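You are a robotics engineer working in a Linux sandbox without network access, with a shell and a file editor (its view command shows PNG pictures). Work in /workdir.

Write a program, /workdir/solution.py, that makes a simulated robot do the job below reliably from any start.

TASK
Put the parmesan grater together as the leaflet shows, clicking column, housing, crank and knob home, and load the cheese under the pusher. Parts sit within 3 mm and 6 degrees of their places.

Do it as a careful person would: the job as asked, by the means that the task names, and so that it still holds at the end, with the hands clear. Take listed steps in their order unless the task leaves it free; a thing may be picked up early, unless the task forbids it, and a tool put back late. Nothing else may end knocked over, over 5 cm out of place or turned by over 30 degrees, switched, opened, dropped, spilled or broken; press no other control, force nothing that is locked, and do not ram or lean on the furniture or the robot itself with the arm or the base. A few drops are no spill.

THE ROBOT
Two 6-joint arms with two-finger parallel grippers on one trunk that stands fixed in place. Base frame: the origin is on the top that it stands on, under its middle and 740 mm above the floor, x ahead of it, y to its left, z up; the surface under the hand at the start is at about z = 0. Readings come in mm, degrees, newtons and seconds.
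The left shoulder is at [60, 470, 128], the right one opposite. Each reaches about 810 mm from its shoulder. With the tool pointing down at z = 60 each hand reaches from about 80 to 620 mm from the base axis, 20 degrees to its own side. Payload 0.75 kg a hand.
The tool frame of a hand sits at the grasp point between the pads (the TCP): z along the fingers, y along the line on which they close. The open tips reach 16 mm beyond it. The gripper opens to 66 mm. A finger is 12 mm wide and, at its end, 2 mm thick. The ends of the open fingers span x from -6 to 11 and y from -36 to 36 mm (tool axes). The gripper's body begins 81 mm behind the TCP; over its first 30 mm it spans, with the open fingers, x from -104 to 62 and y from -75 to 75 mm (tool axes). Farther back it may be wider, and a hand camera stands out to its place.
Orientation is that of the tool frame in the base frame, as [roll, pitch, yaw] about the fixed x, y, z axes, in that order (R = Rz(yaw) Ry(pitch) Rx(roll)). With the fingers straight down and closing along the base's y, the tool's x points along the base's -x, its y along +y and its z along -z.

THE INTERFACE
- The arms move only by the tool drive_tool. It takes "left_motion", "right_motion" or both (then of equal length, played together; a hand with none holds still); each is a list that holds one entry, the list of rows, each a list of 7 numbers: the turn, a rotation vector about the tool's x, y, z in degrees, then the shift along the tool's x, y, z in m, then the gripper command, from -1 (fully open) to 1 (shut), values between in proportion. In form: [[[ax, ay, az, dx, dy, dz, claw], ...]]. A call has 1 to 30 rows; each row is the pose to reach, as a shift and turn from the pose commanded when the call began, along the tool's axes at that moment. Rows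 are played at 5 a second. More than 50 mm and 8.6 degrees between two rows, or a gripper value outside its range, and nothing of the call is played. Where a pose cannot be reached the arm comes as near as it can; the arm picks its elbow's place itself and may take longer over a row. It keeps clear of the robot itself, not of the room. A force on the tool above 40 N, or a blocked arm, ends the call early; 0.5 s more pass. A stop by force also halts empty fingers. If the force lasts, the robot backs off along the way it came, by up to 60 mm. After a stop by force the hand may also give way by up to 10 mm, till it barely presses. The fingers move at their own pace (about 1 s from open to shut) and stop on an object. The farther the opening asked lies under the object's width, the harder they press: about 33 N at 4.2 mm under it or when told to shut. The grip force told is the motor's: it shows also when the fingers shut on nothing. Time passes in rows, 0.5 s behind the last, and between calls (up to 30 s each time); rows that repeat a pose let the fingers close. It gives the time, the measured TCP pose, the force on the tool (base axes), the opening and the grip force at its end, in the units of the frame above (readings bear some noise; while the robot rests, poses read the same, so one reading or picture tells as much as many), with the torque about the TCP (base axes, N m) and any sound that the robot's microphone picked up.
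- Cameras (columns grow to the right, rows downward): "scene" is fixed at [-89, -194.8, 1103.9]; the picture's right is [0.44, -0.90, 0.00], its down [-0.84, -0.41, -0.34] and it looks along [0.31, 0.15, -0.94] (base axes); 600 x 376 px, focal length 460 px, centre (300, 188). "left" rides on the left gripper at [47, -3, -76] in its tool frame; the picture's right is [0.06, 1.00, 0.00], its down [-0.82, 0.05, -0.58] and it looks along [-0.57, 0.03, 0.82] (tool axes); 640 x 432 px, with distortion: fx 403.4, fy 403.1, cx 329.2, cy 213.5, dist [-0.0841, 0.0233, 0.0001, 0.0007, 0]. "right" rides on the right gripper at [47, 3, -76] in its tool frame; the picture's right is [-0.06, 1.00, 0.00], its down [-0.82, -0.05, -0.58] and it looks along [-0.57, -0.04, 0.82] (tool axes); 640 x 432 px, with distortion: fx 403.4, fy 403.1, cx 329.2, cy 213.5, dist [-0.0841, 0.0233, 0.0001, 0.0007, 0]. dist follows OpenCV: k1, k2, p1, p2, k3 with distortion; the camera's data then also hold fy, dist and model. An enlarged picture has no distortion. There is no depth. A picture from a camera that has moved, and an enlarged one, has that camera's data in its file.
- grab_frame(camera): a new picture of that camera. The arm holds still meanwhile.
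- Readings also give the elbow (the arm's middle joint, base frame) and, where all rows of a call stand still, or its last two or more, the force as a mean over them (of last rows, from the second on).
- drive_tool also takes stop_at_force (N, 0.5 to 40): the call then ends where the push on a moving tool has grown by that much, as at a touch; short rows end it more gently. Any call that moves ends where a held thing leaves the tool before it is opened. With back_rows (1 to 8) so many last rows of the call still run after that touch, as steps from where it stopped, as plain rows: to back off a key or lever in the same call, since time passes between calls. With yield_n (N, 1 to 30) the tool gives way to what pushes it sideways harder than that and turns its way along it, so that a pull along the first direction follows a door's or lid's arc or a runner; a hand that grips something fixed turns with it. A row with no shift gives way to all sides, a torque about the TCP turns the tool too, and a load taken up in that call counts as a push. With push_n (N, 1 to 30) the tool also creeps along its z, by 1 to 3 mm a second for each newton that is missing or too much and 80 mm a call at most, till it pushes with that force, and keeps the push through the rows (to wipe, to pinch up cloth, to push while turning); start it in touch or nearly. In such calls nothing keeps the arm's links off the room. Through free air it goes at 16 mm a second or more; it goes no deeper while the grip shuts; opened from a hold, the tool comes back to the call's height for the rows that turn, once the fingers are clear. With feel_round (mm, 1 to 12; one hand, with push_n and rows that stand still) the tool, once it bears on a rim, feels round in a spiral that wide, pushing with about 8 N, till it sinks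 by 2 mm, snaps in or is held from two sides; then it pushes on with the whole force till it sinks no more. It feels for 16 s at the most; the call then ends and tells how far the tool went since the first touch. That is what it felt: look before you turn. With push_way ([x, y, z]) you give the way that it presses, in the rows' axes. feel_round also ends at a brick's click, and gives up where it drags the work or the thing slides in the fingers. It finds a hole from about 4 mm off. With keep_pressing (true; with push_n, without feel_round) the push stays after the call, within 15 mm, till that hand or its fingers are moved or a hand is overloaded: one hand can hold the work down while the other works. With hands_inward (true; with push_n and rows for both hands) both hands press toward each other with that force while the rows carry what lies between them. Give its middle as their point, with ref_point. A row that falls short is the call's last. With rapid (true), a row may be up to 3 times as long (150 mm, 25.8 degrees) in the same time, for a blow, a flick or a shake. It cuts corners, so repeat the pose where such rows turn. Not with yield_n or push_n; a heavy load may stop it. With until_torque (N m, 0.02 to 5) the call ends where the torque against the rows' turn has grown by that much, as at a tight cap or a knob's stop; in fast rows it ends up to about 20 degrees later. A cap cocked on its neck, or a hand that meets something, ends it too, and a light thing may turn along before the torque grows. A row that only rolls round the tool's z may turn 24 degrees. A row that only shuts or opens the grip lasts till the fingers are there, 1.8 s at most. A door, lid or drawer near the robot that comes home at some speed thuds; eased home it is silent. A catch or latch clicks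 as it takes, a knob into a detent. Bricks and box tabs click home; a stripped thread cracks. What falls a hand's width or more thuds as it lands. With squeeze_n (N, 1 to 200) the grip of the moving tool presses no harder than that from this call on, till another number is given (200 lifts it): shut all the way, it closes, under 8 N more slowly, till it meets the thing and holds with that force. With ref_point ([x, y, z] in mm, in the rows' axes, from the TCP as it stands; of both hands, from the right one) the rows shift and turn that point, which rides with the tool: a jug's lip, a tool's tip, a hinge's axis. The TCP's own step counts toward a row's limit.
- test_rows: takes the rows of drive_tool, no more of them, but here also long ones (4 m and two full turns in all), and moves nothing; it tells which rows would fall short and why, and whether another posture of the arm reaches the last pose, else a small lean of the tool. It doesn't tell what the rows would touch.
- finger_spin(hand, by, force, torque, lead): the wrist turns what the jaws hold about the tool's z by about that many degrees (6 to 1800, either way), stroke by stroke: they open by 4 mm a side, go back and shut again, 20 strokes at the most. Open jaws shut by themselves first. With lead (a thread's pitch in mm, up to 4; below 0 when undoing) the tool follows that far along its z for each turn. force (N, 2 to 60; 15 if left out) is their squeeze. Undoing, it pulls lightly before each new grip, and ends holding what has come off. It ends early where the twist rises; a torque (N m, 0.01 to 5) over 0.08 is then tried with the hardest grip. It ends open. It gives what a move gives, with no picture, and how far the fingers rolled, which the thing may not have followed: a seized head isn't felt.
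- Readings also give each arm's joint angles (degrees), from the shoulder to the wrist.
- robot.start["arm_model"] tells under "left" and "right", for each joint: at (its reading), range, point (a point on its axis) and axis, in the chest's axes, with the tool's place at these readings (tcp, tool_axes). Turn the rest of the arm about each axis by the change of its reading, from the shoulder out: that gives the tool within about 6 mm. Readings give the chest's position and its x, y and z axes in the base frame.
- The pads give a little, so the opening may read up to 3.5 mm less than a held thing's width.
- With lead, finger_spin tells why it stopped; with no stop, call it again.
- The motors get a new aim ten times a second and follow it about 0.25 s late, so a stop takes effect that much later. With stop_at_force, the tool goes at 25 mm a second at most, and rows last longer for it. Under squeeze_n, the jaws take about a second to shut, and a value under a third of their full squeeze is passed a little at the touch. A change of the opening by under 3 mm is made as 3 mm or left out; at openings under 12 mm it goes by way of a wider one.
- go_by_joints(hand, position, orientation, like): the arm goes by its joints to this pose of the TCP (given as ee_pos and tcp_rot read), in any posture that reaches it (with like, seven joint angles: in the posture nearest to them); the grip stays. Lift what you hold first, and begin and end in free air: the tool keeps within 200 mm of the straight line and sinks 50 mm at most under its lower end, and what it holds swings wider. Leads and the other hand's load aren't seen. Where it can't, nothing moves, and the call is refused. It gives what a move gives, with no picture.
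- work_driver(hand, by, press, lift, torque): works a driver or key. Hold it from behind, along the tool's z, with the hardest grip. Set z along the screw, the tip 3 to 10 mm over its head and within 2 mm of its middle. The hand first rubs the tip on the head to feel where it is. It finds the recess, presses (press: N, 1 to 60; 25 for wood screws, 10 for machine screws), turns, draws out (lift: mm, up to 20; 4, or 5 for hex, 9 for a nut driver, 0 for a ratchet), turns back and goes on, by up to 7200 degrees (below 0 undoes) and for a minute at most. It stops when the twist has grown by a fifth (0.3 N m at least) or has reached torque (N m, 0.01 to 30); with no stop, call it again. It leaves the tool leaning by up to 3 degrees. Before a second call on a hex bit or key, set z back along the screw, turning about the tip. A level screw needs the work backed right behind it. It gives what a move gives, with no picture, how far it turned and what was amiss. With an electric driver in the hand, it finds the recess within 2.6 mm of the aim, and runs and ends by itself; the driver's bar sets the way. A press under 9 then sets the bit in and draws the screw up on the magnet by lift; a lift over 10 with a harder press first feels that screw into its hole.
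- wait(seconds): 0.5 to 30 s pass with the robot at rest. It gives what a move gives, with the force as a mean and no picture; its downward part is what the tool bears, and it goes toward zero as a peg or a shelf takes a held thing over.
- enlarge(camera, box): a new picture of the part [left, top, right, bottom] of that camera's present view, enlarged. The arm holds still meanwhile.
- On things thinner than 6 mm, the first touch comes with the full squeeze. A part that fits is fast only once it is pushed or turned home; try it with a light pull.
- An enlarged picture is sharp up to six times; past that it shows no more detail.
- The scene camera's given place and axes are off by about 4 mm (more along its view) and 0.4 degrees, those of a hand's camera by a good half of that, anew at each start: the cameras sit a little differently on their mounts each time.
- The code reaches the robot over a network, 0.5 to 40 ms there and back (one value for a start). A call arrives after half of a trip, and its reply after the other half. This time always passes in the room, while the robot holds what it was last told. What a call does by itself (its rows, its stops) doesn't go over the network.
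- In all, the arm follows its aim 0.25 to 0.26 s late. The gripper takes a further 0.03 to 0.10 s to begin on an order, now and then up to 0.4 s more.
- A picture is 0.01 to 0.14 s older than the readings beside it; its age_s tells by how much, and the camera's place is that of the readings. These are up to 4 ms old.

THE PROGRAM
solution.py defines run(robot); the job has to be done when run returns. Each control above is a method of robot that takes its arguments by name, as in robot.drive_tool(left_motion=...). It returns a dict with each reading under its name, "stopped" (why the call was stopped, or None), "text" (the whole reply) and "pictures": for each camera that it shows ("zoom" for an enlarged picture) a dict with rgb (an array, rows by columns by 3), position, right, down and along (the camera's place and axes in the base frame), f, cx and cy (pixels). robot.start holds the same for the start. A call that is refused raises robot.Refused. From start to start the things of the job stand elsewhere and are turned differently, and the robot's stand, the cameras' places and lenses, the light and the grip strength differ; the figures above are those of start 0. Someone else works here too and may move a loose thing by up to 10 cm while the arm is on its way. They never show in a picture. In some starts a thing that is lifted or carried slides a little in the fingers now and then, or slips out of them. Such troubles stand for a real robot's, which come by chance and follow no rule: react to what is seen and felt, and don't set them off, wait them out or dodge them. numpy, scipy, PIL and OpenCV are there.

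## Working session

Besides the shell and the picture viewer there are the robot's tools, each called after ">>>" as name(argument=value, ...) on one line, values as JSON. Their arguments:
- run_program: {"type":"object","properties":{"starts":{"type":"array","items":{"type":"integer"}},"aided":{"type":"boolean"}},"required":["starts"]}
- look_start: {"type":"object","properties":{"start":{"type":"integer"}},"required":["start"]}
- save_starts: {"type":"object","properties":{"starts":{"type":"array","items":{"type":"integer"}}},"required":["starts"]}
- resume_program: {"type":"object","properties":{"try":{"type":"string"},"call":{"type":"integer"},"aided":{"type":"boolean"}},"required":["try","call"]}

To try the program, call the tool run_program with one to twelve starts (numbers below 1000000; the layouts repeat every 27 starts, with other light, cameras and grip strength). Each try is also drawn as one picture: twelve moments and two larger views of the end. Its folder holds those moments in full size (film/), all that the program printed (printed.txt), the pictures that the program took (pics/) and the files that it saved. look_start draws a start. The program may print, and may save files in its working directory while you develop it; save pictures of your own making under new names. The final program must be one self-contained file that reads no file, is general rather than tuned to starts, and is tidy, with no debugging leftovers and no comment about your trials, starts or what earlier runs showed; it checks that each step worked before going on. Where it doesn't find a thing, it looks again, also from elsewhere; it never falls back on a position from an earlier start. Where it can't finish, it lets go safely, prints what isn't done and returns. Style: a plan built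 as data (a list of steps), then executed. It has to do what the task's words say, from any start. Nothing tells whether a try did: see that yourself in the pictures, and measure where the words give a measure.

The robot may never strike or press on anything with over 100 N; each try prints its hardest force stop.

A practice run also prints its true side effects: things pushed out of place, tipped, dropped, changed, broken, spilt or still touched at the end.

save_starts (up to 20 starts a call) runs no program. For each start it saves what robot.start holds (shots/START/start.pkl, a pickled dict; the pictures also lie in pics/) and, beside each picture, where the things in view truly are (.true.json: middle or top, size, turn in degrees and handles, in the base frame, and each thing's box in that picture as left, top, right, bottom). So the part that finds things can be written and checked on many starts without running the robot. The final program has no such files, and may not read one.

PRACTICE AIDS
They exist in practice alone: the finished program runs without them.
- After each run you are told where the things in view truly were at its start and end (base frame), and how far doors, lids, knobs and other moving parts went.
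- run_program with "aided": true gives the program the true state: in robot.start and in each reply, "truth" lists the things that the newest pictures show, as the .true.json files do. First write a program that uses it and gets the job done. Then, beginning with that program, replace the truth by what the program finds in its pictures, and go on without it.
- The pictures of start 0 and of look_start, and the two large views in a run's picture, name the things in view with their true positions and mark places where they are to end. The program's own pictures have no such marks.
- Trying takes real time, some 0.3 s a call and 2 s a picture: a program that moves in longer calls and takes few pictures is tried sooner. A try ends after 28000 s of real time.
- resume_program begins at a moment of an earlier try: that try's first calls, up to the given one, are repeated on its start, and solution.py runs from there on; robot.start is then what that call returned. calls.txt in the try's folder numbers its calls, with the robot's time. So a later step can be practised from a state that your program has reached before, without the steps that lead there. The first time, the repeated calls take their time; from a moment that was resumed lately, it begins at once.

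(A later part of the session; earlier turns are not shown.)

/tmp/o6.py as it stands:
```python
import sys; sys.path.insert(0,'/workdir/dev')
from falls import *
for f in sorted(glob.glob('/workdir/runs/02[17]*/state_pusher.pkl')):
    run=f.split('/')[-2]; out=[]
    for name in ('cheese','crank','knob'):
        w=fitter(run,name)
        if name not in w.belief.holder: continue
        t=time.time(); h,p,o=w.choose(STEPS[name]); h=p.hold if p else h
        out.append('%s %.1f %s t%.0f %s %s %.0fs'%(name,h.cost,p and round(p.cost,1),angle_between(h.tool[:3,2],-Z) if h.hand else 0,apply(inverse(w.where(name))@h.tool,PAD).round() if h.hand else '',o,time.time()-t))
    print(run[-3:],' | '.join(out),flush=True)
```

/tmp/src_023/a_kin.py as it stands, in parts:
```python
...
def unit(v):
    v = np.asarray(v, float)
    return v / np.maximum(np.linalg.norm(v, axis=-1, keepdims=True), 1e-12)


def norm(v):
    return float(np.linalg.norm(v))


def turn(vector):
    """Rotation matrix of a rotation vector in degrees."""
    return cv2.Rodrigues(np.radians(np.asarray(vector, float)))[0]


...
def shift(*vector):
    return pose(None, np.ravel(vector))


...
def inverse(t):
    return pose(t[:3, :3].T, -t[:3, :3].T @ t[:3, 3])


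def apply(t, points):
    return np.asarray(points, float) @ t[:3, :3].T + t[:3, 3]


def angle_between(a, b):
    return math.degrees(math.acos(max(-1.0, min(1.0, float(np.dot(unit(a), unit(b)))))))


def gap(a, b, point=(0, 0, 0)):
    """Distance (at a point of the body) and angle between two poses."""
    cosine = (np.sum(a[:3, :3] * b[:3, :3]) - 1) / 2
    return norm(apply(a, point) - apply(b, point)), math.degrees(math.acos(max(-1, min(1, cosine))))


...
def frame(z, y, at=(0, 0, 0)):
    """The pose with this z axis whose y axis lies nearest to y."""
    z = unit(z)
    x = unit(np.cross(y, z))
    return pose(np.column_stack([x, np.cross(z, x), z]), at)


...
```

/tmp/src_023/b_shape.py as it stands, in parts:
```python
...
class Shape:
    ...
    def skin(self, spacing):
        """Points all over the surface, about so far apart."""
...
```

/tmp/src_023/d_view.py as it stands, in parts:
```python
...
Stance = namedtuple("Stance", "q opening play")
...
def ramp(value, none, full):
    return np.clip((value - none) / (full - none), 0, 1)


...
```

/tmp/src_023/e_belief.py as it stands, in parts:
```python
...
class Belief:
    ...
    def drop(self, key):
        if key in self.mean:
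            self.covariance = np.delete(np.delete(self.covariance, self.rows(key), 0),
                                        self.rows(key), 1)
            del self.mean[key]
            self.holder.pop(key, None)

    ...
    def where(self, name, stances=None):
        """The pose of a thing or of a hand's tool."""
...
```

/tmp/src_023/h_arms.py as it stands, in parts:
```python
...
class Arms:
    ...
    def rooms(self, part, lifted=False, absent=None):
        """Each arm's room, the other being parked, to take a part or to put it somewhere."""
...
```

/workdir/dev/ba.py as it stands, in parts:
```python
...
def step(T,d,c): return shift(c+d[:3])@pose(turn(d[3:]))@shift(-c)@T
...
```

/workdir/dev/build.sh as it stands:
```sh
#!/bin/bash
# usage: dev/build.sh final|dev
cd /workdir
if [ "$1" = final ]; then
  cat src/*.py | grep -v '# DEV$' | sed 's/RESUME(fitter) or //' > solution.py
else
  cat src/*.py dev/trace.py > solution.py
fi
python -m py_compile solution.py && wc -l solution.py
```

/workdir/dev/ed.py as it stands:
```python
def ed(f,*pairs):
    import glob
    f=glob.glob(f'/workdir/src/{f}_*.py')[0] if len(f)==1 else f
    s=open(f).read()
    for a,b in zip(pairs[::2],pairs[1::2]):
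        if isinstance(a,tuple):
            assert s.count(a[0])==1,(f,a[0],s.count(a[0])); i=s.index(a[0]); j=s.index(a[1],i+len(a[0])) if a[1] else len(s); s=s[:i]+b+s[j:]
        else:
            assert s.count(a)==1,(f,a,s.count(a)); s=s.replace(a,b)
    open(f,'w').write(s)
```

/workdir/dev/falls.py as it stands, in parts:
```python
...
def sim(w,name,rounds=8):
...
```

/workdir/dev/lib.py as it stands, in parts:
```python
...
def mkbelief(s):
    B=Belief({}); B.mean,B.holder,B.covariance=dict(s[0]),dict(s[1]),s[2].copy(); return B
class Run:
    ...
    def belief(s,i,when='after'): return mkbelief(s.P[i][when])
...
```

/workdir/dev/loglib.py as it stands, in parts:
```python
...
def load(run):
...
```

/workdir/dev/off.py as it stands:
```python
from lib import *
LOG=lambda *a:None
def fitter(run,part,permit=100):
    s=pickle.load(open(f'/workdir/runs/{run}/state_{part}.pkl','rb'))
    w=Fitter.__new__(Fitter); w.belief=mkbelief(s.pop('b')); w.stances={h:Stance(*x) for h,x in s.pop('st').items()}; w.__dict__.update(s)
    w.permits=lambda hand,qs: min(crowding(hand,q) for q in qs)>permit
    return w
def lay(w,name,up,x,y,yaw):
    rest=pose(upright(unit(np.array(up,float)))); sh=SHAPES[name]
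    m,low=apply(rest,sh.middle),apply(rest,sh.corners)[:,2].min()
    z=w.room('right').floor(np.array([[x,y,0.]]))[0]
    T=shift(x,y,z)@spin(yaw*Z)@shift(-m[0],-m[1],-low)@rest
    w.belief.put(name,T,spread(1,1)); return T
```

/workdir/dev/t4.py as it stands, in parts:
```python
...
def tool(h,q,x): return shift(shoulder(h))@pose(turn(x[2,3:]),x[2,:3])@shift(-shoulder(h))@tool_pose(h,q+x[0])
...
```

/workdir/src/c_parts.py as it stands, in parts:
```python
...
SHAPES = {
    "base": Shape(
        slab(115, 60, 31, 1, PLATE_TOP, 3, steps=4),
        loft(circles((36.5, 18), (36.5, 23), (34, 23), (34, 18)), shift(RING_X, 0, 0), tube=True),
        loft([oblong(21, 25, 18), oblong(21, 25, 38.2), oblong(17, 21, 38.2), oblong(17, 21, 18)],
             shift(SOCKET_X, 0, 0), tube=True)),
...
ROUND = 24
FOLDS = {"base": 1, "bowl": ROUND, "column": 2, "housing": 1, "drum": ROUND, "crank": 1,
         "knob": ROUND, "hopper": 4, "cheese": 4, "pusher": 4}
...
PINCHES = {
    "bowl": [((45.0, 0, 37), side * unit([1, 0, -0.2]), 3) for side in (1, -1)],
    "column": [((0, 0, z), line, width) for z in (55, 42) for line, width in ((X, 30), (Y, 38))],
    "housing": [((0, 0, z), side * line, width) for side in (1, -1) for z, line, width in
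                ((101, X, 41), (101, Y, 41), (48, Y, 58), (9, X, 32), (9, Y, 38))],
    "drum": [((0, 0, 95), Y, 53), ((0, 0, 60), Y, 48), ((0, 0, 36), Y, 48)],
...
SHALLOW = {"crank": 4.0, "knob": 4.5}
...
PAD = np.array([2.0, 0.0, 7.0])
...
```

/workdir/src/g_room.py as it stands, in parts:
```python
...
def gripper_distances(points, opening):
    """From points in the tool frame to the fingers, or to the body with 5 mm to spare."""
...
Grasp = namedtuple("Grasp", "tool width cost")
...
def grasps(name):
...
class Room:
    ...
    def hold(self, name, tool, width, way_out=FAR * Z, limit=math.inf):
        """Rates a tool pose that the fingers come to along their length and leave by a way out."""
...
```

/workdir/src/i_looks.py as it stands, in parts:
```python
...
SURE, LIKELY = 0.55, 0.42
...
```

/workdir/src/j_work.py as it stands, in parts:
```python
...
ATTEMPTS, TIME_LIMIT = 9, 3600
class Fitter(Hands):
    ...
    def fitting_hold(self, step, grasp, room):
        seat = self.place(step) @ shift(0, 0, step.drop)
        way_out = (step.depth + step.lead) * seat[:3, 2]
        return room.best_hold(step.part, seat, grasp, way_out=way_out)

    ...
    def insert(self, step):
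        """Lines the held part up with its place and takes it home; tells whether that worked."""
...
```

>>> run_program(starts=[78,79,80,81,82,83,84,85], aided=true)

```text
start 78: the program ran to its end; ended at 1110 s after 767 calls; force stops 0; side effects: none; picture: runs/028_start78/film.png
truly, at the start (base frame, mm): grater base middle [319.0, -24.0, 19.0], turned -87.0 degrees; cheese bowl middle [405.0, 265.0, 35.0], turned -98.0 degrees; grating drum middle [220.0, 245.0, 46.0], turned -74.0 degrees; grater hopper middle [418.0, -400.0, 28.0], turned -9.0 degrees; parmesan chunk middle [191.0, 333.0, 28.0], turned -164.0 degrees; cheese pusher middle [282.0, -269.0, 45.0], turned -44.0 degrees; grater column middle [116.0, -301.0, 15.0], turned -56.0 degrees; grater housing middle [441.0, -285.0, 71.0], turned -42.0 degrees; grater crank middle [228.0, -401.0, 26.0], turned 93.0 degrees; grater knob middle [335.0, -375.0, 29.0], turned 120.0 degrees; wide parts board middle [313.0, -334.0, 12.0], turned -86.0 degrees; small parts board middle [312.0, 244.0, 13.0], turned -93.0 degrees; leaflet middle [585.0, -14.0, 133.0], turned -90.0 degrees; red napkin middle [297.0, -618.0, 20.0], its own corners [[263.0, -562.0, 1.0], [216.0, -631.0, 3.0], [271.0, -699.0, 16.0], [409.0, -534.0, 24.0]], 24% lying open
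truly, at the end (base frame, mm): grater base middle [321.0, -25.0, 19.0], turned -87.0 degrees; cheese bowl middle [318.0, 18.0, 41.0], turned 40.0 degrees; grating drum middle [323.0, -62.0, 132.0], turned 2.0 degrees; grater hopper middle [322.0, -67.0, 206.0], turned 93.0 degrees; parmesan chunk middle [325.0, -67.0, 171.0], turned 3.0 degrees; cheese pusher middle [322.0, -67.0, 219.0], turned 93.0 degrees; grater column middle [323.0, -67.0, 59.0], turned 93.0 degrees; grater housing middle [323.0, -67.0, 143.0], turned -87.0 degrees; grater crank middle [325.0, -114.0, 103.0], turned -21.0 degrees; grater knob middle [326.0, -127.0, 70.0], turned -177.0 degrees; wide parts board middle [314.0, -333.0, 12.0], turned -86.0 degrees; small parts board middle [312.0, 244.0, 13.0], turned -93.0 degrees; orange t-shirt middle [282.0, 536.0, 32.0], its own corners (two of the hem, then the upper outer ends) [[361.0, 540.0, 1.0], [289.0, 532.0, 1.0], [233.0, 634.0, 1.0], [337.0, 459.0, 1.0]], the middle of its top edge [198.0, 559.0, 5.0], 20% lying open; roasting pan middle [550.0, 375.0, 12.0], turned -90.0 degrees; red napkin middle [297.0, -618.0, 20.0], its own corners [[263.0, -562.0, 1.0], [216.0, -631.0, 3.0], [271.0, -699.0, 16.0], [409.0, -534.0, 24.0]], 24% lying open
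test drop housing
housing: dropped for the test
housing: the right arm does not reach
test drop crank
crank: dropped for the test
test drop knob
knob: dropped for the test
test drop cheese
cheese: dropped for the test
The grater is put together and loaded.

start 79: the program ran to its end; ended at 1174 s after 721 calls; force stops 0; side effects: none; picture: runs/028_start79/film.png
truly, at the start (base frame, mm): grater base middle [267.0, 43.0, 19.0], turned -89.0 degrees; cheese bowl middle [368.0, 328.0, 35.0], turned 37.0 degrees; grating drum middle [228.0, 276.0, 46.0], turned -73.0 degrees; grater hopper middle [404.0, -280.0, 28.0], turned -18.0 degrees; parmesan chunk middle [264.0, 421.0, 16.0], turned 88.0 degrees; cheese pusher middle [315.0, -182.0, 45.0], turned -10.0 degrees; grater column middle [111.0, -198.0, 19.0], turned 118.0 degrees; grater housing middle [438.0, -150.0, 71.0], turned -7.0 degrees; grater crank middle [161.0, -224.0, 21.0], turned 167.0 degrees; grater knob middle [322.0, -257.0, 29.0], turned 165.0 degrees; small parts board middle [320.0, 280.0, 13.0], turned -90.0 degrees; leaflet middle [605.0, -23.0, 133.0], turned -88.0 degrees; wide parts board middle [320.0, -240.0, 12.0], turned -90.0 degrees; roasting pan middle [550.0, 425.0, 12.0], turned -90.0 degrees; orange t-shirt middle [282.0, 586.0, 32.0], its own corners (two of the hem, then the upper outer ends) [[361.0, 590.0, 1.0], [289.0, 582.0, 1.0], [233.0, 684.0, 1.0], [337.0, 509.0, 1.0]], the middle of its top edge [198.0, 609.0, 5.0], 20% lying open
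truly, at the end (base frame, mm): grater base middle [268.0, 43.0, 19.0], turned -89.0 degrees; cheese bowl middle [269.0, 87.0, 41.0], turned 46.0 degrees; grating drum middle [269.0, 5.0, 132.0], turned 0.0 degrees; grater hopper middle [269.0, 1.0, 206.0], turned -179.0 degrees; cheese pusher middle [269.0, 2.0, 219.0], turned -179.0 degrees; grater column middle [269.0, 1.0, 59.0], turned -89.0 degrees; grater housing middle [269.0, 1.0, 143.0], turned -89.0 degrees; grater crank middle [270.0, -47.0, 103.0], turned -11.0 degrees; grater knob middle [270.0, -59.0, 70.0], turned -179.0 degrees; small parts board middle [320.0, 280.0, 13.0], turned -90.0 degrees; wide parts board middle [320.0, -240.0, 12.0], turned -90.0 degrees; red napkin middle [297.0, -568.0, 20.0], its own corners [[263.0, -512.0, 1.0], [216.0, -581.0, 3.0], [271.0, -649.0, 16.0], [409.0, -484.0, 24.0]], 24% lying open; orange t-shirt middle [282.0, 586.0, 32.0], its own corners (two of the hem, then the upper outer ends) [[361.0, 590.0, 1.0], [289.0, 582.0, 1.0], [233.0, 684.0, 1.0], [337.0, 509.0, 1.0]], the middle of its top edge [198.0, 609.0, 5.0], 20% lying open; roasting pan middle [550.0, 425.0, 12.0], turned -90.0 degrees; table caddy middle [547.0, -563.0, 13.0], turned -90.0 degrees
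test drop crank
crank: dropped for the test
test drop knob
knob: dropped for the test
hopper: the hopper is no longer where it was
cheese: the cheese does not sit in its place
test drop pusher
pusher: dropped for the test
The grater is put together and loaded.

start 80: the program ran to its end; ended at 1124 s after 675 calls; force stops 0; side effects: none; picture: runs/028_start80/film.png
truly, at the start (base frame, mm): grater base middle [314.0, -46.0, 19.0], turned -91.0 degrees; cheese bowl middle [450.0, 141.0, 35.0], turned 93.0 degrees; grating drum middle [228.0, 226.0, 46.0], turned -58.0 degrees; parmesan chunk middle [403.0, 285.0, 28.0], turned 169.0 degrees; cheese pusher middle [484.0, -199.0, 27.0], turned -180.0 degrees; grater column middle [143.0, -337.0, 41.0], turned 108.0 degrees; grater housing middle [395.0, -248.0, 71.0], turned -90.0 degrees; grater crank middle [201.0, -261.0, 26.0], turned -148.0 degrees; grater knob middle [276.0, -338.0, 29.0], turned 54.0 degrees; wide parts board middle [320.0, -290.0, 12.0], turned -90.0 degrees; small parts board middle [320.0, 230.0, 13.0], turned -90.0 degrees; leaflet middle [610.0, -25.0, 133.0], turned -90.0 degrees
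truly, at the end (base frame, mm): grater base middle [315.0, -47.0, 19.0], turned -91.0 degrees; cheese bowl middle [316.0, -3.0, 41.0], turned 141.0 degrees; grating drum middle [314.0, -84.0, 132.0], turned -2.0 degrees; grater hopper middle [313.0, -88.0, 206.0], turned -2.0 degrees; cheese pusher middle [315.0, -88.0, 220.0], turned 178.0 degrees; grater column middle [314.0, -89.0, 59.0], turned -92.0 degrees; grater housing middle [314.0, -89.0, 143.0], turned -92.0 degrees; grater crank middle [313.0, -136.0, 103.0], turned -3.0 degrees; grater knob middle [313.0, -149.0, 70.0], turned 179.0 degrees; wide parts board middle [320.0, -290.0, 12.0], turned -90.0 degrees; small parts board middle [320.0, 230.0, 13.0], turned -90.0 degrees; orange t-shirt middle [282.0, 536.0, 32.0], its own corners (two of the hem, then the upper outer ends) [[361.0, 540.0, 1.0], [289.0, 532.0, 1.0], [233.0, 634.0, 1.0], [337.0, 459.0, 1.0]], the middle of its top edge [198.0, 559.0, 5.0], 20% lying open; roasting pan middle [550.0, 375.0, 12.0], turned -90.0 degrees; red napkin middle [297.0, -618.0, 20.0], its own corners [[263.0, -562.0, 1.0], [216.0, -631.0, 3.0], [271.0, -699.0, 16.0], [409.0, -534.0, 24.0]], 24% lying open
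test drop bowl
bowl: dropped for the test
test drop column
column: dropped for the test
test drop knob
knob: dropped for the test
test drop pusher
pusher: dropped for the test
The grater is put together and loaded.

start 81: the program ran to its end; ended at 980 s after 629 calls; force stops 0; side effects: none; picture: runs/028_start81/film.png
truly, at the start (base frame, mm): grater base middle [341.0, -35.0, 19.0], turned -86.0 degrees; cheese bowl middle [371.0, 247.0, 35.0], turned -81.0 degrees; grating drum middle [206.0, 243.0, 46.0], turned -64.0 degrees; grater hopper middle [455.0, -412.0, 24.0], turned 76.0 degrees; parmesan chunk middle [345.0, 341.0, 28.0], turned -147.0 degrees; cheese pusher middle [299.0, -361.0, 45.0], turned -85.0 degrees; grater column middle [228.0, -266.0, 53.0], turned -172.0 degrees; grater housing middle [349.0, -221.0, 71.0], turned 58.0 degrees; grater crank middle [225.0, -393.0, 26.0], turned 135.0 degrees; grater knob middle [344.0, -317.0, 29.0], turned 9.0 degrees; wide parts board middle [336.0, -295.0, 12.0], turned -86.0 degrees; small parts board middle [296.0, 261.0, 13.0], turned -81.0 degrees; leaflet middle [606.0, -32.0, 133.0], turned -90.0 degrees; roasting pan middle [550.0, 375.0, 12.0], turned -90.0 degrees
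truly, at the end (base frame, mm): grater base middle [341.0, -36.0, 19.0], turned -86.0 degrees; cheese bowl middle [338.0, 8.0, 41.0], turned 84.0 degrees; grating drum middle [343.0, -74.0, 132.0], turned 4.0 degrees; grater hopper middle [343.0, -77.0, 206.0], turned -176.0 degrees; parmesan chunk middle [345.0, -77.0, 171.0], turned 4.0 degrees; cheese pusher middle [344.0, -78.0, 220.0], turned 94.0 degrees; grater column middle [344.0, -78.0, 59.0], turned -86.0 degrees; grater housing middle [344.0, -78.0, 143.0], turned -86.0 degrees; grater crank middle [348.0, -125.0, 103.0], turned 4.0 degrees; grater knob middle [350.0, -138.0, 70.0], turned -176.0 degrees; wide parts board middle [336.0, -295.0, 12.0], turned -86.0 degrees; small parts board middle [296.0, 261.0, 13.0], turned -81.0 degrees; orange t-shirt middle [282.0, 536.0, 32.0], its own corners (two of the hem, then the upper outer ends) [[361.0, 540.0, 1.0], [289.0, 532.0, 1.0], [233.0, 634.0, 1.0], [337.0, 459.0, 1.0]], the middle of its top edge [198.0, 559.0, 5.0], 20% lying open; roasting pan middle [550.0, 375.0, 12.0], turned -90.0 degrees; red napkin middle [298.0, -618.0, 20.0], its own corners [[263.0, -562.0, 1.0], [216.0, -631.0, 3.0], [271.0, -699.0, 16.0], [410.0, -534.0, 24.0]], 24% lying open
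test drop housing
housing: dropped for the test
test drop hopper
hopper: dropped for the test
The grater is put together and loaded.

start 82: the program ran to its end; ended at 1564 s after 853 calls; force stops 0; side effects: none; picture: runs/028_start82/film.png
truly, at the start (base frame, mm): grater base middle [267.0, -22.0, 19.0], turned -93.0 degrees; cheese bowl middle [366.0, 251.0, 35.0], turned -89.0 degrees; grating drum middle [202.0, 270.0, 46.0], turned -72.0 degrees; grater hopper middle [372.0, -383.0, 28.0], turned 170.0 degrees; parmesan chunk middle [356.0, 333.0, 28.0], turned -138.0 degrees; cheese pusher middle [295.0, -239.0, 45.0], turned 83.0 degrees; grater column middle [163.0, -239.0, 41.0], turned -11.0 degrees; grater housing middle [405.0, -292.0, 71.0], turned 176.0 degrees; grater crank middle [202.0, -380.0, 26.0], turned -83.0 degrees; grater knob middle [483.0, -380.0, 12.0], turned 90.0 degrees; small parts board middle [294.0, 275.0, 13.0], turned -89.0 degrees; wide parts board middle [320.0, -290.0, 12.0], turned -90.0 degrees; leaflet middle [588.0, -69.0, 133.0], turned -91.0 degrees; roasting pan middle [550.0, 375.0, 12.0], turned -90.0 degrees
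truly, at the end (base frame, mm): grater base middle [267.0, -23.0, 19.0], turned -93.0 degrees; cheese bowl middle [270.0, 21.0, 41.0], turned -49.0 degrees; grating drum middle [265.0, -61.0, 132.0], turned -2.0 degrees; grater hopper middle [265.0, -65.0, 206.0], turned -93.0 degrees; parmesan chunk middle [263.0, -63.0, 171.0], turned 87.0 degrees; cheese pusher middle [263.0, -63.0, 220.0], turned 177.0 degrees; grater column middle [265.0, -65.0, 59.0], turned 87.0 degrees; grater housing middle [265.0, -65.0, 143.0], turned -93.0 degrees; grater crank middle [262.0, -113.0, 103.0], turned 176.0 degrees; grater knob middle [260.0, -125.0, 70.0], turned 177.0 degrees; wide parts board middle [320.0, -290.0, 12.0], turned -90.0 degrees; small parts board middle [294.0, 275.0, 13.0], turned -89.0 degrees; orange t-shirt middle [282.0, 536.0, 32.0], its own corners (two of the hem, then the upper outer ends) [[361.0, 540.0, 1.0], [289.0, 532.0, 1.0], [233.0, 634.0, 1.0], [337.0, 459.0, 1.0]], the middle of its top edge [198.0, 559.0, 5.0], 20% lying open; roasting pan middle [550.0, 375.0, 12.0], turned -90.0 degrees; red napkin middle [298.0, -618.0, 20.0], its own corners [[263.0, -562.0, 1.0], [216.0, -631.0, 3.0], [271.0, -699.0, 16.0], [410.0, -534.0, 24.0]], 24% lying open; leaflet middle [588.0, -69.0, 133.0], turned -91.0 degrees
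test drop crank
crank: dropped for the test
crank: the right arm does not reach
crank: the crank cannot be fitted as it is held
crank: the crank cannot be fitted as it is held
crank: the crank cannot be fitted as it is held
crank: the right arm does not reach
crank: the crank cannot be fitted as it is held
crank: the crank cannot be fitted as it is held
test drop knob
knob: dropped for the test
test drop cheese
cheese: dropped for the test
The grater is put together and loaded.

start 83: the program ran to its end; ended at 1060 s after 563 calls; force stops 0; side effects: none; picture: runs/028_start83/film.png
truly, at the start (base frame, mm): grater base middle [324.0, -12.0, 19.0], turned -90.0 degrees; cheese bowl middle [387.0, 224.0, 35.0], turned -92.0 degrees; grating drum middle [224.0, 252.0, 46.0], turned -74.0 degrees; grater hopper middle [447.0, -330.0, 28.0], turned -15.0 degrees; parmesan chunk middle [415.0, 305.0, 28.0], turned 65.0 degrees; cheese pusher middle [315.0, -306.0, 45.0], turned 174.0 degrees; grater column middle [136.0, -344.0, 41.0], turned 3.0 degrees; grater housing middle [371.0, -203.0, 71.0], turned -99.0 degrees; grater crank middle [217.0, -286.0, 26.0], turned -15.0 degrees; grater knob middle [437.0, -200.0, 29.0], turned -72.0 degrees; wide parts board middle [320.0, -283.0, 12.0], turned -87.0 degrees; small parts board middle [316.0, 252.0, 13.0], turned -92.0 degrees; leaflet middle [600.0, -51.0, 133.0], turned -94.0 degrees; roasting pan middle [550.0, 375.0, 12.0], turned -90.0 degrees
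truly, at the end (base frame, mm): grater base middle [325.0, -13.0, 19.0], turned -90.0 degrees; cheese bowl middle [323.0, 32.0, 41.0], turned -109.0 degrees; grating drum middle [325.0, -51.0, 132.0], turned 0.0 degrees; grater hopper middle [447.0, -330.0, 28.0], turned -15.0 degrees; parmesan chunk middle [415.0, 305.0, 28.0], turned 65.0 degrees; cheese pusher middle [483.0, -426.0, 33.0], turned 31.0 degrees; grater column middle [325.0, -55.0, 59.0], turned 91.0 degrees; grater housing middle [325.0, -55.0, 143.0], turned -89.0 degrees; grater crank middle [326.0, -103.0, 103.0], turned -2.0 degrees; grater knob middle [320.0, -147.0, 12.0], turned -71.0 degrees; wide parts board middle [320.0, -283.0, 12.0], turned -87.0 degrees; small parts board middle [316.0, 252.0, 13.0], turned -92.0 degrees; orange t-shirt middle [282.0, 536.0, 32.0], its own corners (two of the hem, then the upper outer ends) [[361.0, 540.0, 1.0], [289.0, 532.0, 1.0], [233.0, 634.0, 1.0], [337.0, 459.0, 1.0]], the middle of its top edge [198.0, 559.0, 5.0], 20% lying open; roasting pan middle [550.0, 375.0, 12.0], turned -90.0 degrees; red napkin middle [297.0, -618.0, 20.0], its own corners [[263.0, -562.0, 1.0], [216.0, -631.0, 3.0], [271.0, -699.0, 16.0], [409.0, -534.0, 24.0]], 24% lying open
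test drop column
column: dropped for the test
column: the column is no longer where it was
test drop crank
crank: dropped for the test
test drop knob
knob: dropped for the test
knob: there is no way to take hold of the knob
knob: there is no way to take hold of the knob
knob: there is no way to take hold of the knob
knob: there is no way to take hold of the knob
knob: there is no way to take hold of the knob
knob: there is no way to take hold of the knob
knob: there is no way to take hold of the knob
knob: there is no way to take hold of the knob
Not done: knob, hopper, cheese, pusher

start 84: the program ran to its end; ended at 1444 s after 881 calls; force stops 0; side effects: gr knob on the floor; picture: runs/028_start84/film.png
truly, at the start (base frame, mm): grater base middle [325.0, 74.0, 19.0], turned -93.0 degrees; cheese bowl middle [347.0, 338.0, 35.0], turned -89.0 degrees; grating drum middle [218.0, 333.0, 46.0], turned -69.0 degrees; grater hopper middle [417.0, -288.0, 28.0], turned -101.0 degrees; parmesan chunk middle [206.0, 468.0, 16.0], turned -163.0 degrees; cheese pusher middle [201.0, -108.0, 45.0], turned 13.0 degrees; grater column middle [102.0, -302.0, 15.0], turned -43.0 degrees; grater housing middle [386.0, -108.0, 71.0], turned -41.0 degrees; grater crank middle [228.0, -227.0, 26.0], turned -90.0 degrees; grater knob middle [304.0, -97.0, 29.0], turned 171.0 degrees; small parts board middle [310.0, 340.0, 13.0], turned -88.0 degrees; wide parts board middle [320.0, -190.0, 12.0], turned -90.0 degrees; roasting pan middle [550.0, 475.0, 12.0], turned -90.0 degrees; leaflet middle [609.0, 35.0, 133.0], turned -88.0 degrees; orange t-shirt middle [282.0, 636.0, 32.0], its own corners (two of the hem, then the upper outer ends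) [[361.0, 640.0, 1.0], [289.0, 632.0, 1.0], [233.0, 734.0, 1.0], [336.0, 559.0, 1.0]], the middle of its top edge [198.0, 659.0, 5.0], 20% lying open
truly, at the end (base frame, mm): grater base middle [326.0, 73.0, 19.0], turned -93.0 degrees; cheese bowl middle [328.0, 118.0, 41.0], turned -37.0 degrees; grating drum middle [324.0, 35.0, 132.0], turned -3.0 degrees; grater hopper middle [417.0, -288.0, 28.0], turned -101.0 degrees; parmesan chunk middle [206.0, 468.0, 16.0], turned -163.0 degrees; cheese pusher middle [137.0, -100.0, 33.0], turned 64.0 degrees; grater column middle [323.0, 32.0, 59.0], turned -93.0 degrees; grater housing middle [323.0, 32.0, 143.0], turned -93.0 degrees; grater crank middle [321.0, -17.0, 103.0], turned -174.0 degrees; small parts board middle [310.0, 340.0, 13.0], turned -88.0 degrees; red napkin middle [298.0, -518.0, 20.0], its own corners [[263.0, -462.0, 1.0], [216.0, -531.0, 3.0], [271.0, -599.0, 16.0], [410.0, -434.0, 24.0]], 24% lying open; wide parts board middle [320.0, -190.0, 12.0], turned -90.0 degrees; orange t-shirt middle [282.0, 636.0, 32.0], its own corners (two of the hem, then the upper outer ends) [[361.0, 640.0, 1.0], [289.0, 632.0, 1.0], [233.0, 734.0, 1.0], [336.0, 559.0, 1.0]], the middle of its top edge [198.0, 659.0, 5.0], 20% lying open; roasting pan middle [550.0, 475.0, 12.0], turned -90.0 degrees; table caddy middle [547.0, -513.0, 13.0], turned -90.0 degrees
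test drop crank
crank: dropped for the test
test drop knob
knob: dropped for the test
knob: the knob is not to be found
knob: the knob is not to be found
knob: the knob is not to be found
knob: the knob is not to be found
knob: the knob is not to be found
knob: the knob is not to be found
knob: the knob is not to be found
knob: the knob is not to be found
Not done: knob, hopper, cheese, pusher

start 85: the program ran to its end; ended at 1335 s after 742 calls; force stops 0; side effects: gr knob on the floor; picture: runs/028_start85/film.png
truly, at the start (base frame, mm): grater base middle [327.0, 62.0, 19.0], turned -91.0 degrees; cheese bowl middle [392.0, 305.0, 35.0], turned -90.0 degrees; grating drum middle [228.0, 326.0, 46.0], turned -69.0 degrees; grater hopper middle [348.0, -253.0, 28.0], turned 1.0 degrees; parmesan chunk middle [335.0, 469.0, 16.0], turned -109.0 degrees; cheese pusher middle [329.0, -99.0, 45.0], turned -85.0 degrees; grater column middle [112.0, -255.0, 15.0], turned -165.0 degrees; grater housing middle [440.0, -110.0, 71.0], turned -14.0 degrees; grater crank middle [207.0, -295.0, 26.0], turned -115.0 degrees; grater knob middle [165.0, -78.0, 12.0], turned -97.0 degrees; small parts board middle [320.0, 330.0, 13.0], turned -90.0 degrees; wide parts board middle [320.0, -190.0, 12.0], turned -90.0 degrees; leaflet middle [594.0, 82.0, 133.0], turned -90.0 degrees; roasting pan middle [550.0, 475.0, 12.0], turned -90.0 degrees; orange t-shirt middle [282.0, 636.0, 32.0], its own corners (two of the hem, then the upper outer ends) [[361.0, 640.0, 1.0], [289.0, 632.0, 1.0], [233.0, 734.0, 1.0], [336.0, 559.0, 1.0]], the middle of its top edge [198.0, 659.0, 5.0], 20% lying open
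truly, at the end (base frame, mm): grater base middle [328.0, 62.0, 19.0], turned -91.0 degrees; cheese bowl middle [328.0, 105.0, 41.0], turned -54.0 degrees; grating drum middle [327.0, 24.0, 132.0], turned -1.0 degrees; grater hopper middle [348.0, -253.0, 28.0], turned 1.0 degrees; parmesan chunk middle [335.0, 469.0, 16.0], turned -109.0 degrees; cheese pusher middle [235.0, -250.0, 45.0], turned 37.0 degrees; grater column middle [327.0, 20.0, 59.0], turned -91.0 degrees; grater housing middle [327.0, 20.0, 143.0], turned -91.0 degrees; grater crank middle [327.0, -28.0, 103.0], turned -4.0 degrees; grater knob middle [247.0, 597.0, -728.0], turned 145.0 degrees; small parts board middle [320.0, 330.0, 13.0], turned -90.0 degrees; red napkin middle [298.0, -518.0, 20.0], its own corners [[263.0, -462.0, 1.0], [216.0, -531.0, 3.0], [271.0, -599.0, 16.0], [410.0, -434.0, 24.0]], 24% lying open; wide parts board middle [320.0, -190.0, 12.0], turned -90.0 degrees; orange t-shirt middle [282.0, 636.0, 32.0], its own corners (two of the hem, then the upper outer ends) [[361.0, 640.0, 1.0], [289.0, 632.0, 1.0], [233.0, 734.0, 1.0], [336.0, 559.0, 1.0]], the middle of its top edge [198.0, 659.0, 5.0], 20% lying open; roasting pan middle [550.0, 475.0, 12.0], turned -90.0 degrees; table caddy middle [547.0, -513.0, 13.0], turned -90.0 degrees
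test drop knob
knob: dropped for the test
knob: the knob is not to be found
knob: there is no way to take hold of the knob
knob: the knob is not to be found
knob: the knob is not to be found
knob: the knob is not to be found
knob: the knob is not to be found
knob: the knob is not to be found
knob: there is no way to take hold of the knob
Not done: knob, hopper, cheese, pusher
```

```bash
cd /workdir; rm -f dev/drops.txt; echo 82; sed -n '/STEP crank/,/STEP knob/p' runs/028_start82/trace.txt | grep -E "hold|regrip|grip |MISHAP|inserted|fit |DROP|find" | cut -c1-175; echo 78; grep -B6 "does not reach" runs/028_start78/trace.txt | cut -c1-170; echo 85; sed -n '/DROP knob/,$p' runs/028_start85/trace.txt | grep -E "hold|regrip|DROP|find knob 0\.[4-9]" | cut -c1-170 | head -20; echo 83;  sed -n '/DROP knob/,$p' runs/028_start83/trace.txt | grep -E "hold|regrip|DROP|find" | cut -c1-170 | head -8; timeout 200 python dev/ch4.py '028*' | cut -c1-150 | head -n -1
```

```text
82
245 p76 406s find crank 0.64 [75, 76] [ 204. -384.   26.] up [-0.   -0.01  1.  ] [-1.7  -2.52 -0.87]
245 p76 406s hold crank right 3.09 [ 0.08 -0.7  -0.71] None
252 p79 416s grip crank right opening 24.1 26 [ 64.  11. 133. -21.  79. -17.]
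255 p80 419s DROP crank [ 229. -289.   69.]
258 p80 424s MISHAP dropped for the test _drop assemble>fit
270 p83 449s find crank 0.63 [82, 83] [ 234. -259.   25.] up [0.   0.01 1.  ] [-0.82 -0.42 -1.13]
270 p83 449s hold crank right 5.9 [ 0.52 -0.69 -0.5 ] None
278 p86 468s grip crank right opening 24.5 26 [ 79.  29. 112. -38.  90. 153.]
280 p87 470s fit crank 4.53 pad [-1.3  -0.86 14.09] z [ 0.66  0.53 -0.53] y [-0.63  0.78  0.01]
295 p92 525s grip drum left opening 52.1 53 [ 59.  16.  98.  41.  38. -65.]
296 p93 525s MISHAP the right arm does not reach joints assemble>fit>insert>settle>nudge>joint_step>joints
327 p96 610s find crank 0.59 [95, 96] [ 242. -261.   25.] up [-0.   -0.01  1.  ] [-1.    0.87 -0.95]
328 p96 610s hold crank right 6.02 [ 0.63 -0.58 -0.51] None
335 p99 631s grip crank right opening 24.5 26 [ 81.  26. 118. -44.  84. 151.]
337 p100 633s fit crank inf pad [-3.8  -1.57 13.31] z [ 0.75  0.42 -0.51] y [-0.5   0.87 -0.01]
337 p100 633s MISHAP the crank cannot be fitted as it is held bring assemble>fit>bring
358 p103 671s find crank 0.59 [102, 103] [ 251. -264.   24.] up [-0. -0.  1.] [-1.6   0.32 -2.13]
358 p103 671s hold crank right 5.99 [ 0.72 -0.48 -0.5 ] None
365 p106 681s grip crank right opening 24.7 26 [ 83.  23. 125. -50.  79. 151.]
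367 p107 682s fit crank inf pad [-2.35 -0.88 13.62] z [ 0.76  0.42 -0.5 ] y [-0.5   0.87 -0.02]
367 p107 682s MISHAP the crank cannot be fitted as it is held bring assemble>fit>bring
388 p110 715s find crank 0.64 [109, 110] [ 260. -265.   26.] up [-0. -0.  1.] [ 0.12  0.2  -0.59]
390 p110 715s hold crank right 6.05 [ 0.79 -0.34 -0.5 ] None
397 p113 732s grip crank right opening 24.7 26 [ 84.  19. 132. -58.  73. 152.]
399 p114 734s fit crank inf pad [-2.15 -1.28 13.14] z [ 0.69  0.49 -0.53] y [-0.58  0.82 -0.  ]
399 p114 734s MISHAP the crank cannot be fitted as it is held bring assemble>fit>bring
419 p117 766s find crank 0.63 [116, 117] [ 268. -264.   27.] up [ 0. -0.  1.] [-0.62  0.65  0.24]
419 p117 766s hold crank right 6.16 [ 0.84 -0.19 -0.5 ] None
426 p120 785s grip crank right opening 24.7 26 [ 85.  16. 139. -67.  68. 153.]
428 p121 786s fit crank 3.1 pad [-1.54 -0.95 13.25] z [ 0.67  0.56 -0.49] y [-0.65  0.76 -0.02]
446 p126 840s grip drum left opening 51.9 53 [ 58.  16.  98.  42.  39. -65.]
447 p127 840s MISHAP the right arm does not reach joints assemble>fit>insert>settle>nudge>joint_step>joints
475 p130 900s find crank 0.62 [129, 130] [ 276. -263.   26.] up [-0.  0.  1.] [-0.65  0.62 -0.76]
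475 p130 900s find pusher 0.72 [129, 130] [ 300. -239.   46.] up [-0.  0.  1.] [-0.14  0.57  0.42]
475 p130 900s hold crank right 6.25 [ 0.86 -0.06 -0.5 ] None
482 p133 918s grip crank right opening 24.5 26 [ 85.  13. 144. -76.  64. 155.]
484 p134 920s fit crank inf pad [-2.58 -1.19 13.92] z [ 0.73  0.45 -0.51] y [-0.53  0.85 -0.02]
484 p134 920s MISHAP the crank cannot be fitted as it is held bring assemble>fit>bring
504 p137 951s find crank 0.65 [136, 137] [ 283. -261.   26.] up [-0.  0.  1.] [-0.1   1.15 -0.21]
504 p137 951s find pusher 0.73 [136, 137] [ 302. -237.   46.] up [-0.    0.01  1.  ] [0.35 0.45 0.74]
504 p137 951s hold crank right 6.38 [ 0.86  0.06 -0.5 ] None
513 p140 971s grip crank right opening 24.5 26 [ 83.  10. 149. -86.  60. 157.]
515 p141 973s fit crank inf pad [-2.36 -1.07 14.03] z [ 0.74  0.44 -0.51] y [-0.52  0.85 -0.02]
515 p141 973s MISHAP the crank cannot be fitted as it is held bring assemble>fit>bring
536 p144 1006s find crank 0.6 [143, 144] [ 290. -256.   26.] up [-0.01 -0.    1.  ] [ 0.26 -0.07 -0.26]
536 p144 1006s find pusher 0.65 [143, 144] [ 307. -233.   45.] up [-0.    0.01  1.  ] [ 0.    0.07 -0.04]
536 p144 1006s hold crank right 3.81 [ 0.44 -0.23 -0.87] None
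543 p147 1018s grip crank right opening 24.1 26 [ 68.   6. 131. -37.  55. -56.]
545 p148 1020s fit crank 3.02 pad [-0.37 -0.31 12.31] z [ 0.51  0.   -0.86] y [ 0. -1.  0.]
561 p153 1048s grip drum left opening 51.7 53 [ 58.  16.  98.  42.  39. -64.]
580 p156 1069s inserted crank [0.99 0.16 0.11] -0.15 True
78
194 p59 296s track p59 right housing True [0.91 0.66 0.9 ] [ 0.31 -0.77  0.02]
194 p59 296s settle right [-0.53  1.03  0.04  0.13 -0.6   0.01] lag [ 0.   -0.11  0.22 -0.08 -0.33  0.16]
195 p59 298s grip housing right opening 40.6 41 [26. 15. 91. -1. 74. 64.]
197 p60 300s track p60 right housing True HELD [0.91 0.86 0.81] slip [ 0.32 -0.16 -0.26] [-0.29  0.09  0.03] [-0.11 -0.37  0.22]
198 p60 302s DROP housing [ 422. -264.  109.]
201 p60 307s MISHAP dropped for the test _drop assemble>fit
204 p60 311s MISHAP the right arm does not reach joints clear_hands>let_go>slide>joints
85
352 p104 584s DROP knob [182. -71.  82.]
373 p110 620s find knob 0.4 [106, 107, 108, 109, 110]
389 p118 643s find knob 0.45 [111, 112, 113, 114, 115, 116, 117, 118] [ 403. -527.   13.] up [ 0.73  0.39 -0.56] [  153.4  -1127.13   740.4 ]
435 p139 732s find knob 0.48 [132, 133, 134, 135, 136, 137, 138, 139] [ 374. -445.   22.] up [-0.31  0.88  0.37] [  123.54 -1044.87   749.57]
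439 p141 741s find knob 0.44 [140, 141] [ 348. -453.   14.] up [0.52 0.84 0.16] [   97.73 -1052.54   741.85]
443 p143 751s find knob 0.45 [140, 141, 142, 143] [ 287. -502.   46.] up [-0.57  0.8  -0.19] [   36.6  -1100.92   773.33]
443 p143 751s hold knob None inf  pusher
447 p145 766s regrip pusher right 2.45 [ 235. -250.   12.] up [-0. -0.  1.]
474 p151 816s find knob 0.49 [150, 151] [ 230. -473.   42.] up [-0.52  0.06  0.85] [  -19.76 -1072.32   769.95]
476 p152 821s find knob 0.4 [150, 151, 152] [ 230. -473.   42.] up [-0.52  0.06  0.85] [  -19.76 -1072.32   769.95]
478 p153 825s find knob 0.43 [150, 151, 152, 153] [ 270. -477.   16.] up [ 0.02 -0.81  0.59] [   20.3  -1076.94   743.94]
478 p153 825s hold knob None inf  None
478 p153 825s MISHAP there is no way to take hold of the knob fetch assemble>fetch
489 p157 857s find knob 0.4 [155, 156, 157] [ 270. -477.   19.] up [ 0.02 -0.81  0.59] [   20.31 -1076.92   746.43]
587 p203 1023s find knob 0.54 [196, 197, 198, 199, 200, 201, 202, 203] [ 363. -443.   29.] up [-0.59  0.71  0.39] [  112.98 -1042.42   756.95]
591 p205 1032s find knob 0.48 [204, 205] [ 387. -449.   15.] up [0.98 0.19 0.02] [  137.33 -1048.98   742.84]
634 p224 1117s find knob 0.58 [217, 218, 219, 220, 221, 222, 223, 224] [ 287. -496.   46.] up [ 0.19 -0.84 -0.51] [   37.34 -1095.55   773.81]
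638 p226 1125s find knob 0.42 [225, 226] [ 287. -496.   46.] up [ 0.19 -0.84 -0.51] [   37.34 -1095.55   773.81]
659 p236 1160s find knob 0.53 [229, 230, 231, 232, 233, 234, 235, 236] [287.  39.  13.] up [ 0.96 -0.28 -0.03] [  37.18 -560.38  740.56]
688 p249 1221s find knob 0.4 [242, 243, 244, 245, 246, 247, 248, 249]
83
475 p135 790s DROP knob [ 423. -179.   91.]
490 p138 823s find knob 0.37 [137, 138] [ 421. -179.   23.] up [-0.05  0.    1.  ] [ 97.42 -33.84  10.54]
492 p139 827s find knob 0.37 [137, 138, 139] [ 421. -179.   23.] up [-0.05  0.    1.  ] [ 97.42 -33.84  10.54]
495 p140 840s find knob 0.22 [137, 138, 139, 140] [ 421. -179.   23.] up [-0.05  0.    1.  ] [ 97.42 -33.84  10.54]
501 p143 850s find knob 0.72 [137, 138, 139, 140, 141, 142, 143] [ 324. -144.   11.] up [ 0.98 -0.18  0.04] [ 0.15  0.74 -1.24]
505 p145 861s find knob 0.69 [144, 145] [ 324. -146.   12.] up [ 0.98 -0.2   0.05] [ 0.72 -0.94 -1.01]
505 p145 861s hold knob None inf  None
505 p145 861s MISHAP there is no way to take hold of the knob fetch assemble>fetch
/028_start78 l [p181 h62 t-33 e-0.1,-0.9] [p183 h56 t-32 e-0.6,-1.3] *[p184 h41 t-32 e-0.0,-1.1 T+0.0,+0.0 dz+0.0]
/028_start79 l [p160 h65 t-32 e+1.4,-0.3] [p162 h58 t-31 e+1.0,-0.7] *[p163 h45 t-29 e-0.8,-0.1 T+0.0,+0.0 dz+0.1]
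/028_start79 l [p177 h64 t+14 e-0.2,+0.1] [p179 h56 t+14 e+0.2,-0.5] *[p180 h42 t+14 e+0.5,+0.1 T-0.0,+2.0 dz+1.4]
/028_start80 l [p163 h66 t+44 e-0.2,+0.7] [p165 h58 t+44 e-0.4,+0.7] *[p166 h40 t+44 e+0.5,+0.3 T+1.0,+1.0 dz+1.2]
/028_start81 l [p163 h65 t-44 e-1.0,-1.2] [p165 h57 t-44 e-0.0,-1.0] *[p166 h45 t-39 e-1.6,-1.6 T-0.9,-2.0 dz+1.5]
/028_start82 l [p219 h64 t-30 e-0.4,+0.5] [p221 h56 t-29 e-1.0,+1.0] *[p222 h39 t-29 e-0.6,+0.6 T-1.0,+0.1 dz-0.4]
```

```bash
cd /workdir && cat > /tmp/o7.py <<'E'
import sys; sys.path.insert(0,'/workdir/dev')
from falls import *
import re,collections
for name in PINCHES:
    d=collections.defaultdict(list)
    for g in grasps(name):
        if g.cost<3.2:
            m=gripper_distances(apply(inverse(g.tool),SHAPES[name].skin(2.5)),g.width+4).min(); d[round(m*2)/2].append('%d/%.0f'%(g.width,angle_between(g.tool[:3,2],-Z)))
    print(name,{k:(len(v) if k>1 else sorted(set(v))) for k,v in sorted(d.items())})
S=collections.defaultdict(list)
for f in glob.glob('/workdir/runs/02*/trace.txt')+glob.glob('/workdir/runs/019*/trace.txt'):
    last={}
    for l in open(f):
        m=re.search(r'find (\w+) ([\d.]+) \[.*\] \[([^\]]*)\]$',l)
        if m: last[m[1]]=(float(m[2]),norm(np.array(m[3].split(),float)))
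        m=re.search(r' hold (\w+)',l)
        if m and m[1] in last:
            s,e=last.pop(m[1])
            if e<10: S[m[1]].append(s)
for k,v in S.items(): print(k,len(v),sorted(v)[:6],np.median(v))
E
timeout 300 python /tmp/o7.py; sed -n '/STEP crank/,/MISHAP the right arm/p' runs/028_start82/trace.txt | tail -12 | cut -c1-150; python - <<'E'
import pickle
L=pickle.load(open('/workdir/runs/028_start82/log.pkl','rb'))
for l in L:
    if l['n'] in (281,282,296,447): print(l['n'],l['r'].get('right_joint angles'))
E
```

```text
bowl {0.0: ['3/32'], 0.5: ['3/32'], 1.0: ['3/19'], 1.5: 4}
column {2.0: 56}
housing {0.0: ['58/0'], 2.0: 68, 2.5: 2}
drum {1.5: 1, 2.0: 21, 2.5: 7}
crank {-0.5: ['15/45', '26/45', '26/75', '26/90'], 0.0: ['15/30', '15/45', '26/15', '26/30', '26/45', '26/60', '26/75', '26/90'], 0.5: ['15/30', '26/0', '26/105', '26/15', '26/45', '26/60', '26/90'], 1.0: ['26/0', '26/105', '26/15', '26/30', '26/45', '26/90'], 1.5: 8, 2.0: 26, 2.5: 28, 3.0: 3}
knob {2.0: 5, 2.5: 23}
hopper {-0.5: ['49/75'], 0.0: ['3/41', '3/52', '49/75'], 0.5: ['3/32', '3/41'], 1.0: ['3/41', '3/52'], 1.5: 2, 2.0: 6, 2.5: 6, 3.0: 3}
cheese {2.5: 40}
pusher {1.0: ['33/30', '33/45'], 1.5: 5, 2.0: 9, 2.5: 5, 3.0: 1}
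bowl 37 [0.54, 0.59, 0.59, 0.6, 0.61, 0.61] 0.65
column 48 [0.63, 0.65, 0.66, 0.67, 0.67, 0.67] 0.7
housing 53 [0.57, 0.59, 0.6, 0.66, 0.68, 0.69] 0.73
drum 34 [0.63, 0.64, 0.64, 0.65, 0.65, 0.65] 0.66
crank 65 [0.55, 0.55, 0.56, 0.56, 0.57, 0.57] 0.62
knob 56 [0.56, 0.59, 0.65, 0.65, 0.66, 0.66] 0.7
hopper 37 [0.56, 0.57, 0.58, 0.61, 0.64, 0.65] 0.71
cheese 42 [0.57, 0.57, 0.58, 0.6, 0.6, 0.61] 0.67
pusher 42 [0.58, 0.65, 0.65, 0.65, 0.66, 0.66] 0.715
288 p89 516s track p89 left drum True [0.94 0.42 0.99] [-0.4   0.04 -0.26]
288 p89 516s track p89 left column True [0.9  0.22 0.98] [-0.34 -0.29  0.42]
288 p89 516s track p89 left crank True [0.56 0.85 0.97] [-0.73  0.51  0.16]
290 p90 521s track p90 left drum True [0.96 0.76 0.99] [-0.56  0.25 -0.09]
291 p90 522s settle left [-1.49  0.58 -0.62 -0.12 -0.22  0.19] lag [-0.01 -0.02 -0.06  0.07 -0.04 -0.13]
292 p91 522s track p91 left drum True [0.95 0.83 0.99] [-0.64  0.08 -0.08]
293 p91 523s settle left [-0.88  0.15 -0.4  -0.19 -0.13  0.11] lag [ 0.02 -0.07 -0.05  0.05 -0.18 -0.13]
294 p92 523s track p92 left drum True [0.96 0.94 0.99] [-0.58 -0.08 -0.29]
294 p92 523s settle left [-0.65  0.45  0.03 -0.2  -0.11  0.26] lag [ 0.02 -0.07 -0.05  0.05 -0.18 -0.13]
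295 p92 525s grip drum left opening 52.1 53 [ 59.  16.  98.  41.  38. -65.]
296 p93 525s track p93 right crank True HELD [0.85 0.78 0.74] slip [ 0.04 -0.   -0.1 ] [-0.14 -0.33  0.38] [-0.29  0.03  0.18]
296 p93 525s MISHAP the right arm does not reach joints assemble>fit>insert>settle>nudge>joint_step>joints
281 [64.4, 6.3, 0.0, 113.5, -3.9, 117.7, 161.7]
282 [25.0, -2.7, 0.0, 89.9, 8.4, 118.4, 111.6]
296 None
447 None
```

```bash
cd /workdir && cat > /tmp/e.py <<'E'
import sys; sys.path.insert(0,'/workdir/dev')
from ed import ed
ed('c','''    "knob": [((0, 0, 24), Y, 24), ((0, 0, 12), Y, 23)],''','''    "knob": [((0, 0, 24), Y, 24), ((0, 0, 12), Y, 23)]
    + [((0, 0, 16.5), side * Z, 33) for side in (1, -1)],''')
ed('g','''# A grasp applied to a part where it is: how poor that is, the hand, the tool's pose, the width.
Hold = namedtuple("Hold", "cost hand tool width")''','''# A grasp applied to a part where it is: how poor that is, the hand, the tool's pose, the width.
Hold = namedtuple("Hold", "cost hand tool width grasp", defaults=(None,))''',
('''@lru_cache(maxsize=None)
def grasps''','''def cheapest'''),'''def approaches(name, line):
    """The ways that the fingers may point while closing on a line, each with its tilt."""
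    lengthwise = abs(line[2]) == 1
    tilts = [90] if lengthwise and FOLDS[name] == ROUND else range(-165, 181, 15)
    return [(tilt, turn(tilt * line) @ (X if lengthwise else line[2] * line - Z)) for tilt in tilts]


@lru_cache(maxsize=None)
def grasps(name):
    """The grasps in which the gripper clears the rest of the part, the best first."""
    result, skin = [], SHAPES[name].skin(2.5)
    for centre, line, width in PINCHES[name]:
        unusual = min(norm(np.subtract(centre, PINCHES[name][0][0])) / 12, 2.5)
        for tilt, way in approaches(name, line):
            cost = unusual + 0.5 * (tilt / 45) ** 2
            if name == "cheese" and tilt != 30:
                cost += 1.3  # only at that tilt does the hand's camera look straight down the chute
            for short in [0, SHALLOW[name]] if name in SHALLOW and abs(way[2]) < 0.9 else [0]:
                tool = frame(way, line, centre - short * unit(way * [1, 1, 0])) @ shift(-PAD)
                spare = gripper_distances(apply(inverse(tool), skin), width + 4).min()
                if spare > -0.5:
                    tight = 1.5 * ramp(spare, 1.5, 0) * (width > 5)
                    result.append(Grasp(tool, width, cost + short + tight))
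    return sorted(result, key=lambda grasp: grasp.cost)


''')
ed('j','''        self.hand = "left"  # the hand that does the present step
''','''        self.hand = "left"  # the hand that does the present step
        self.tried = []  # the grasps that the present step has been tried with
''',
('''        usable = [(grasp.cost + self.fitting_hold''','''        usable.sort'''),'''        usable = []
        for hand, grasp in itertools.product(step.hands, grasps(step.part)):
            if abs(grasp.tool[2, 1]) < 0.9:  # else a finger covers the end that goes in
                failures = sum(gap(grasp.tool, other.tool)[1] < 20 for other in self.tried)
                fitting = self.fitting_hold(step, grasp, rooms[True][hand])
                usable.append((grasp.cost + fitting.cost + failures ** 2, hand, grasp))
''',
'''hold._replace(cost=hold.cost + cost)])''','''hold._replace(cost=hold.cost + cost, grasp=grasp)])''',
'''                self.hand = hold.hand
''','''                self.hand = hold.hand
                self.tried.append(hold.grasp)
''',
'''        self.clicks_before = self.clicks
        for attempt''','''        self.clicks_before, self.tried = self.clicks, []
        for attempt''',
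'ATTEMPTS, TIME_LIMIT = 9, 3600','ATTEMPTS, TIME_LIMIT = 10, 3600')
ed('i','''        if score > LIKELY:
            self.clutter = self''','''        there = score > (0.5 if name == "knob" else LIKELY)  # a fold of red cloth looks like a knob
        if there:
            self.clutter = self''','''            self.belief.drop(name)
        return score > LIKELY
''','''            self.belief.drop(name)
        return there
''')
E
python /tmp/e.py; grep -n "hand, tool, width\|= hold$\|\*hold" src/*.py; dev/build.sh final && python dev/lint.py; (timeout 300 python dev/falls.py crank 14 > /tmp/f1.txt 2>&1 &) ; timeout 400 python /tmp/o6.py; cat > /tmp/o8.py <<'E'
import sys; sys.path.insert(0,'/workdir/dev')
from falls import *
w=fitter('028_start83','knob'); c=pickle.load(open('/workdir/runs/028_start83/cell.pkl','rb')); w.belief=mkbelief(c['belief']); w.stances={h:Stance(*x) for h,x in c['stances'].items()}
print(w.where('knob')); print(sim(w,'knob'))
E
sed -i 's/; w.__dict__.update(s)$/; w.__dict__.update(s); w.tried=[]/' dev/off.py
```

```text
src/g_room.py:239:        return Hold(lean + cost, self.hand, tool, width)
2533 solution.py
long 0 max 100
unused local novelty {'camera'}
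unused local end_on {'q'}
undefined set()
suspect []
Traceback (most recent call last):
  File "/tmp/o6.py", line 8, in <module>
    t=time.time(); h,p,o=w.choose(STEPS[name]); h=p.hold if p else h
                         ~~~~~~~~^^^^^^^^^^^^^
  File "/workdir/src/j_work.py", line 236, in choose
    name, where, best_hold = step.part, self.where(step.part), self.planner(step)
                                                               ~~~~~~~~~~~~^^^^^^
  File "/workdir/src/j_work.py", line 218, in planner
    failures = sum(gap(grasp.tool, other.tool)[1] < 20 for other in self.tried)
                                                                    ^^^^^^^^^^
AttributeError: 'Fitter' object has no attribute 'tried'
```

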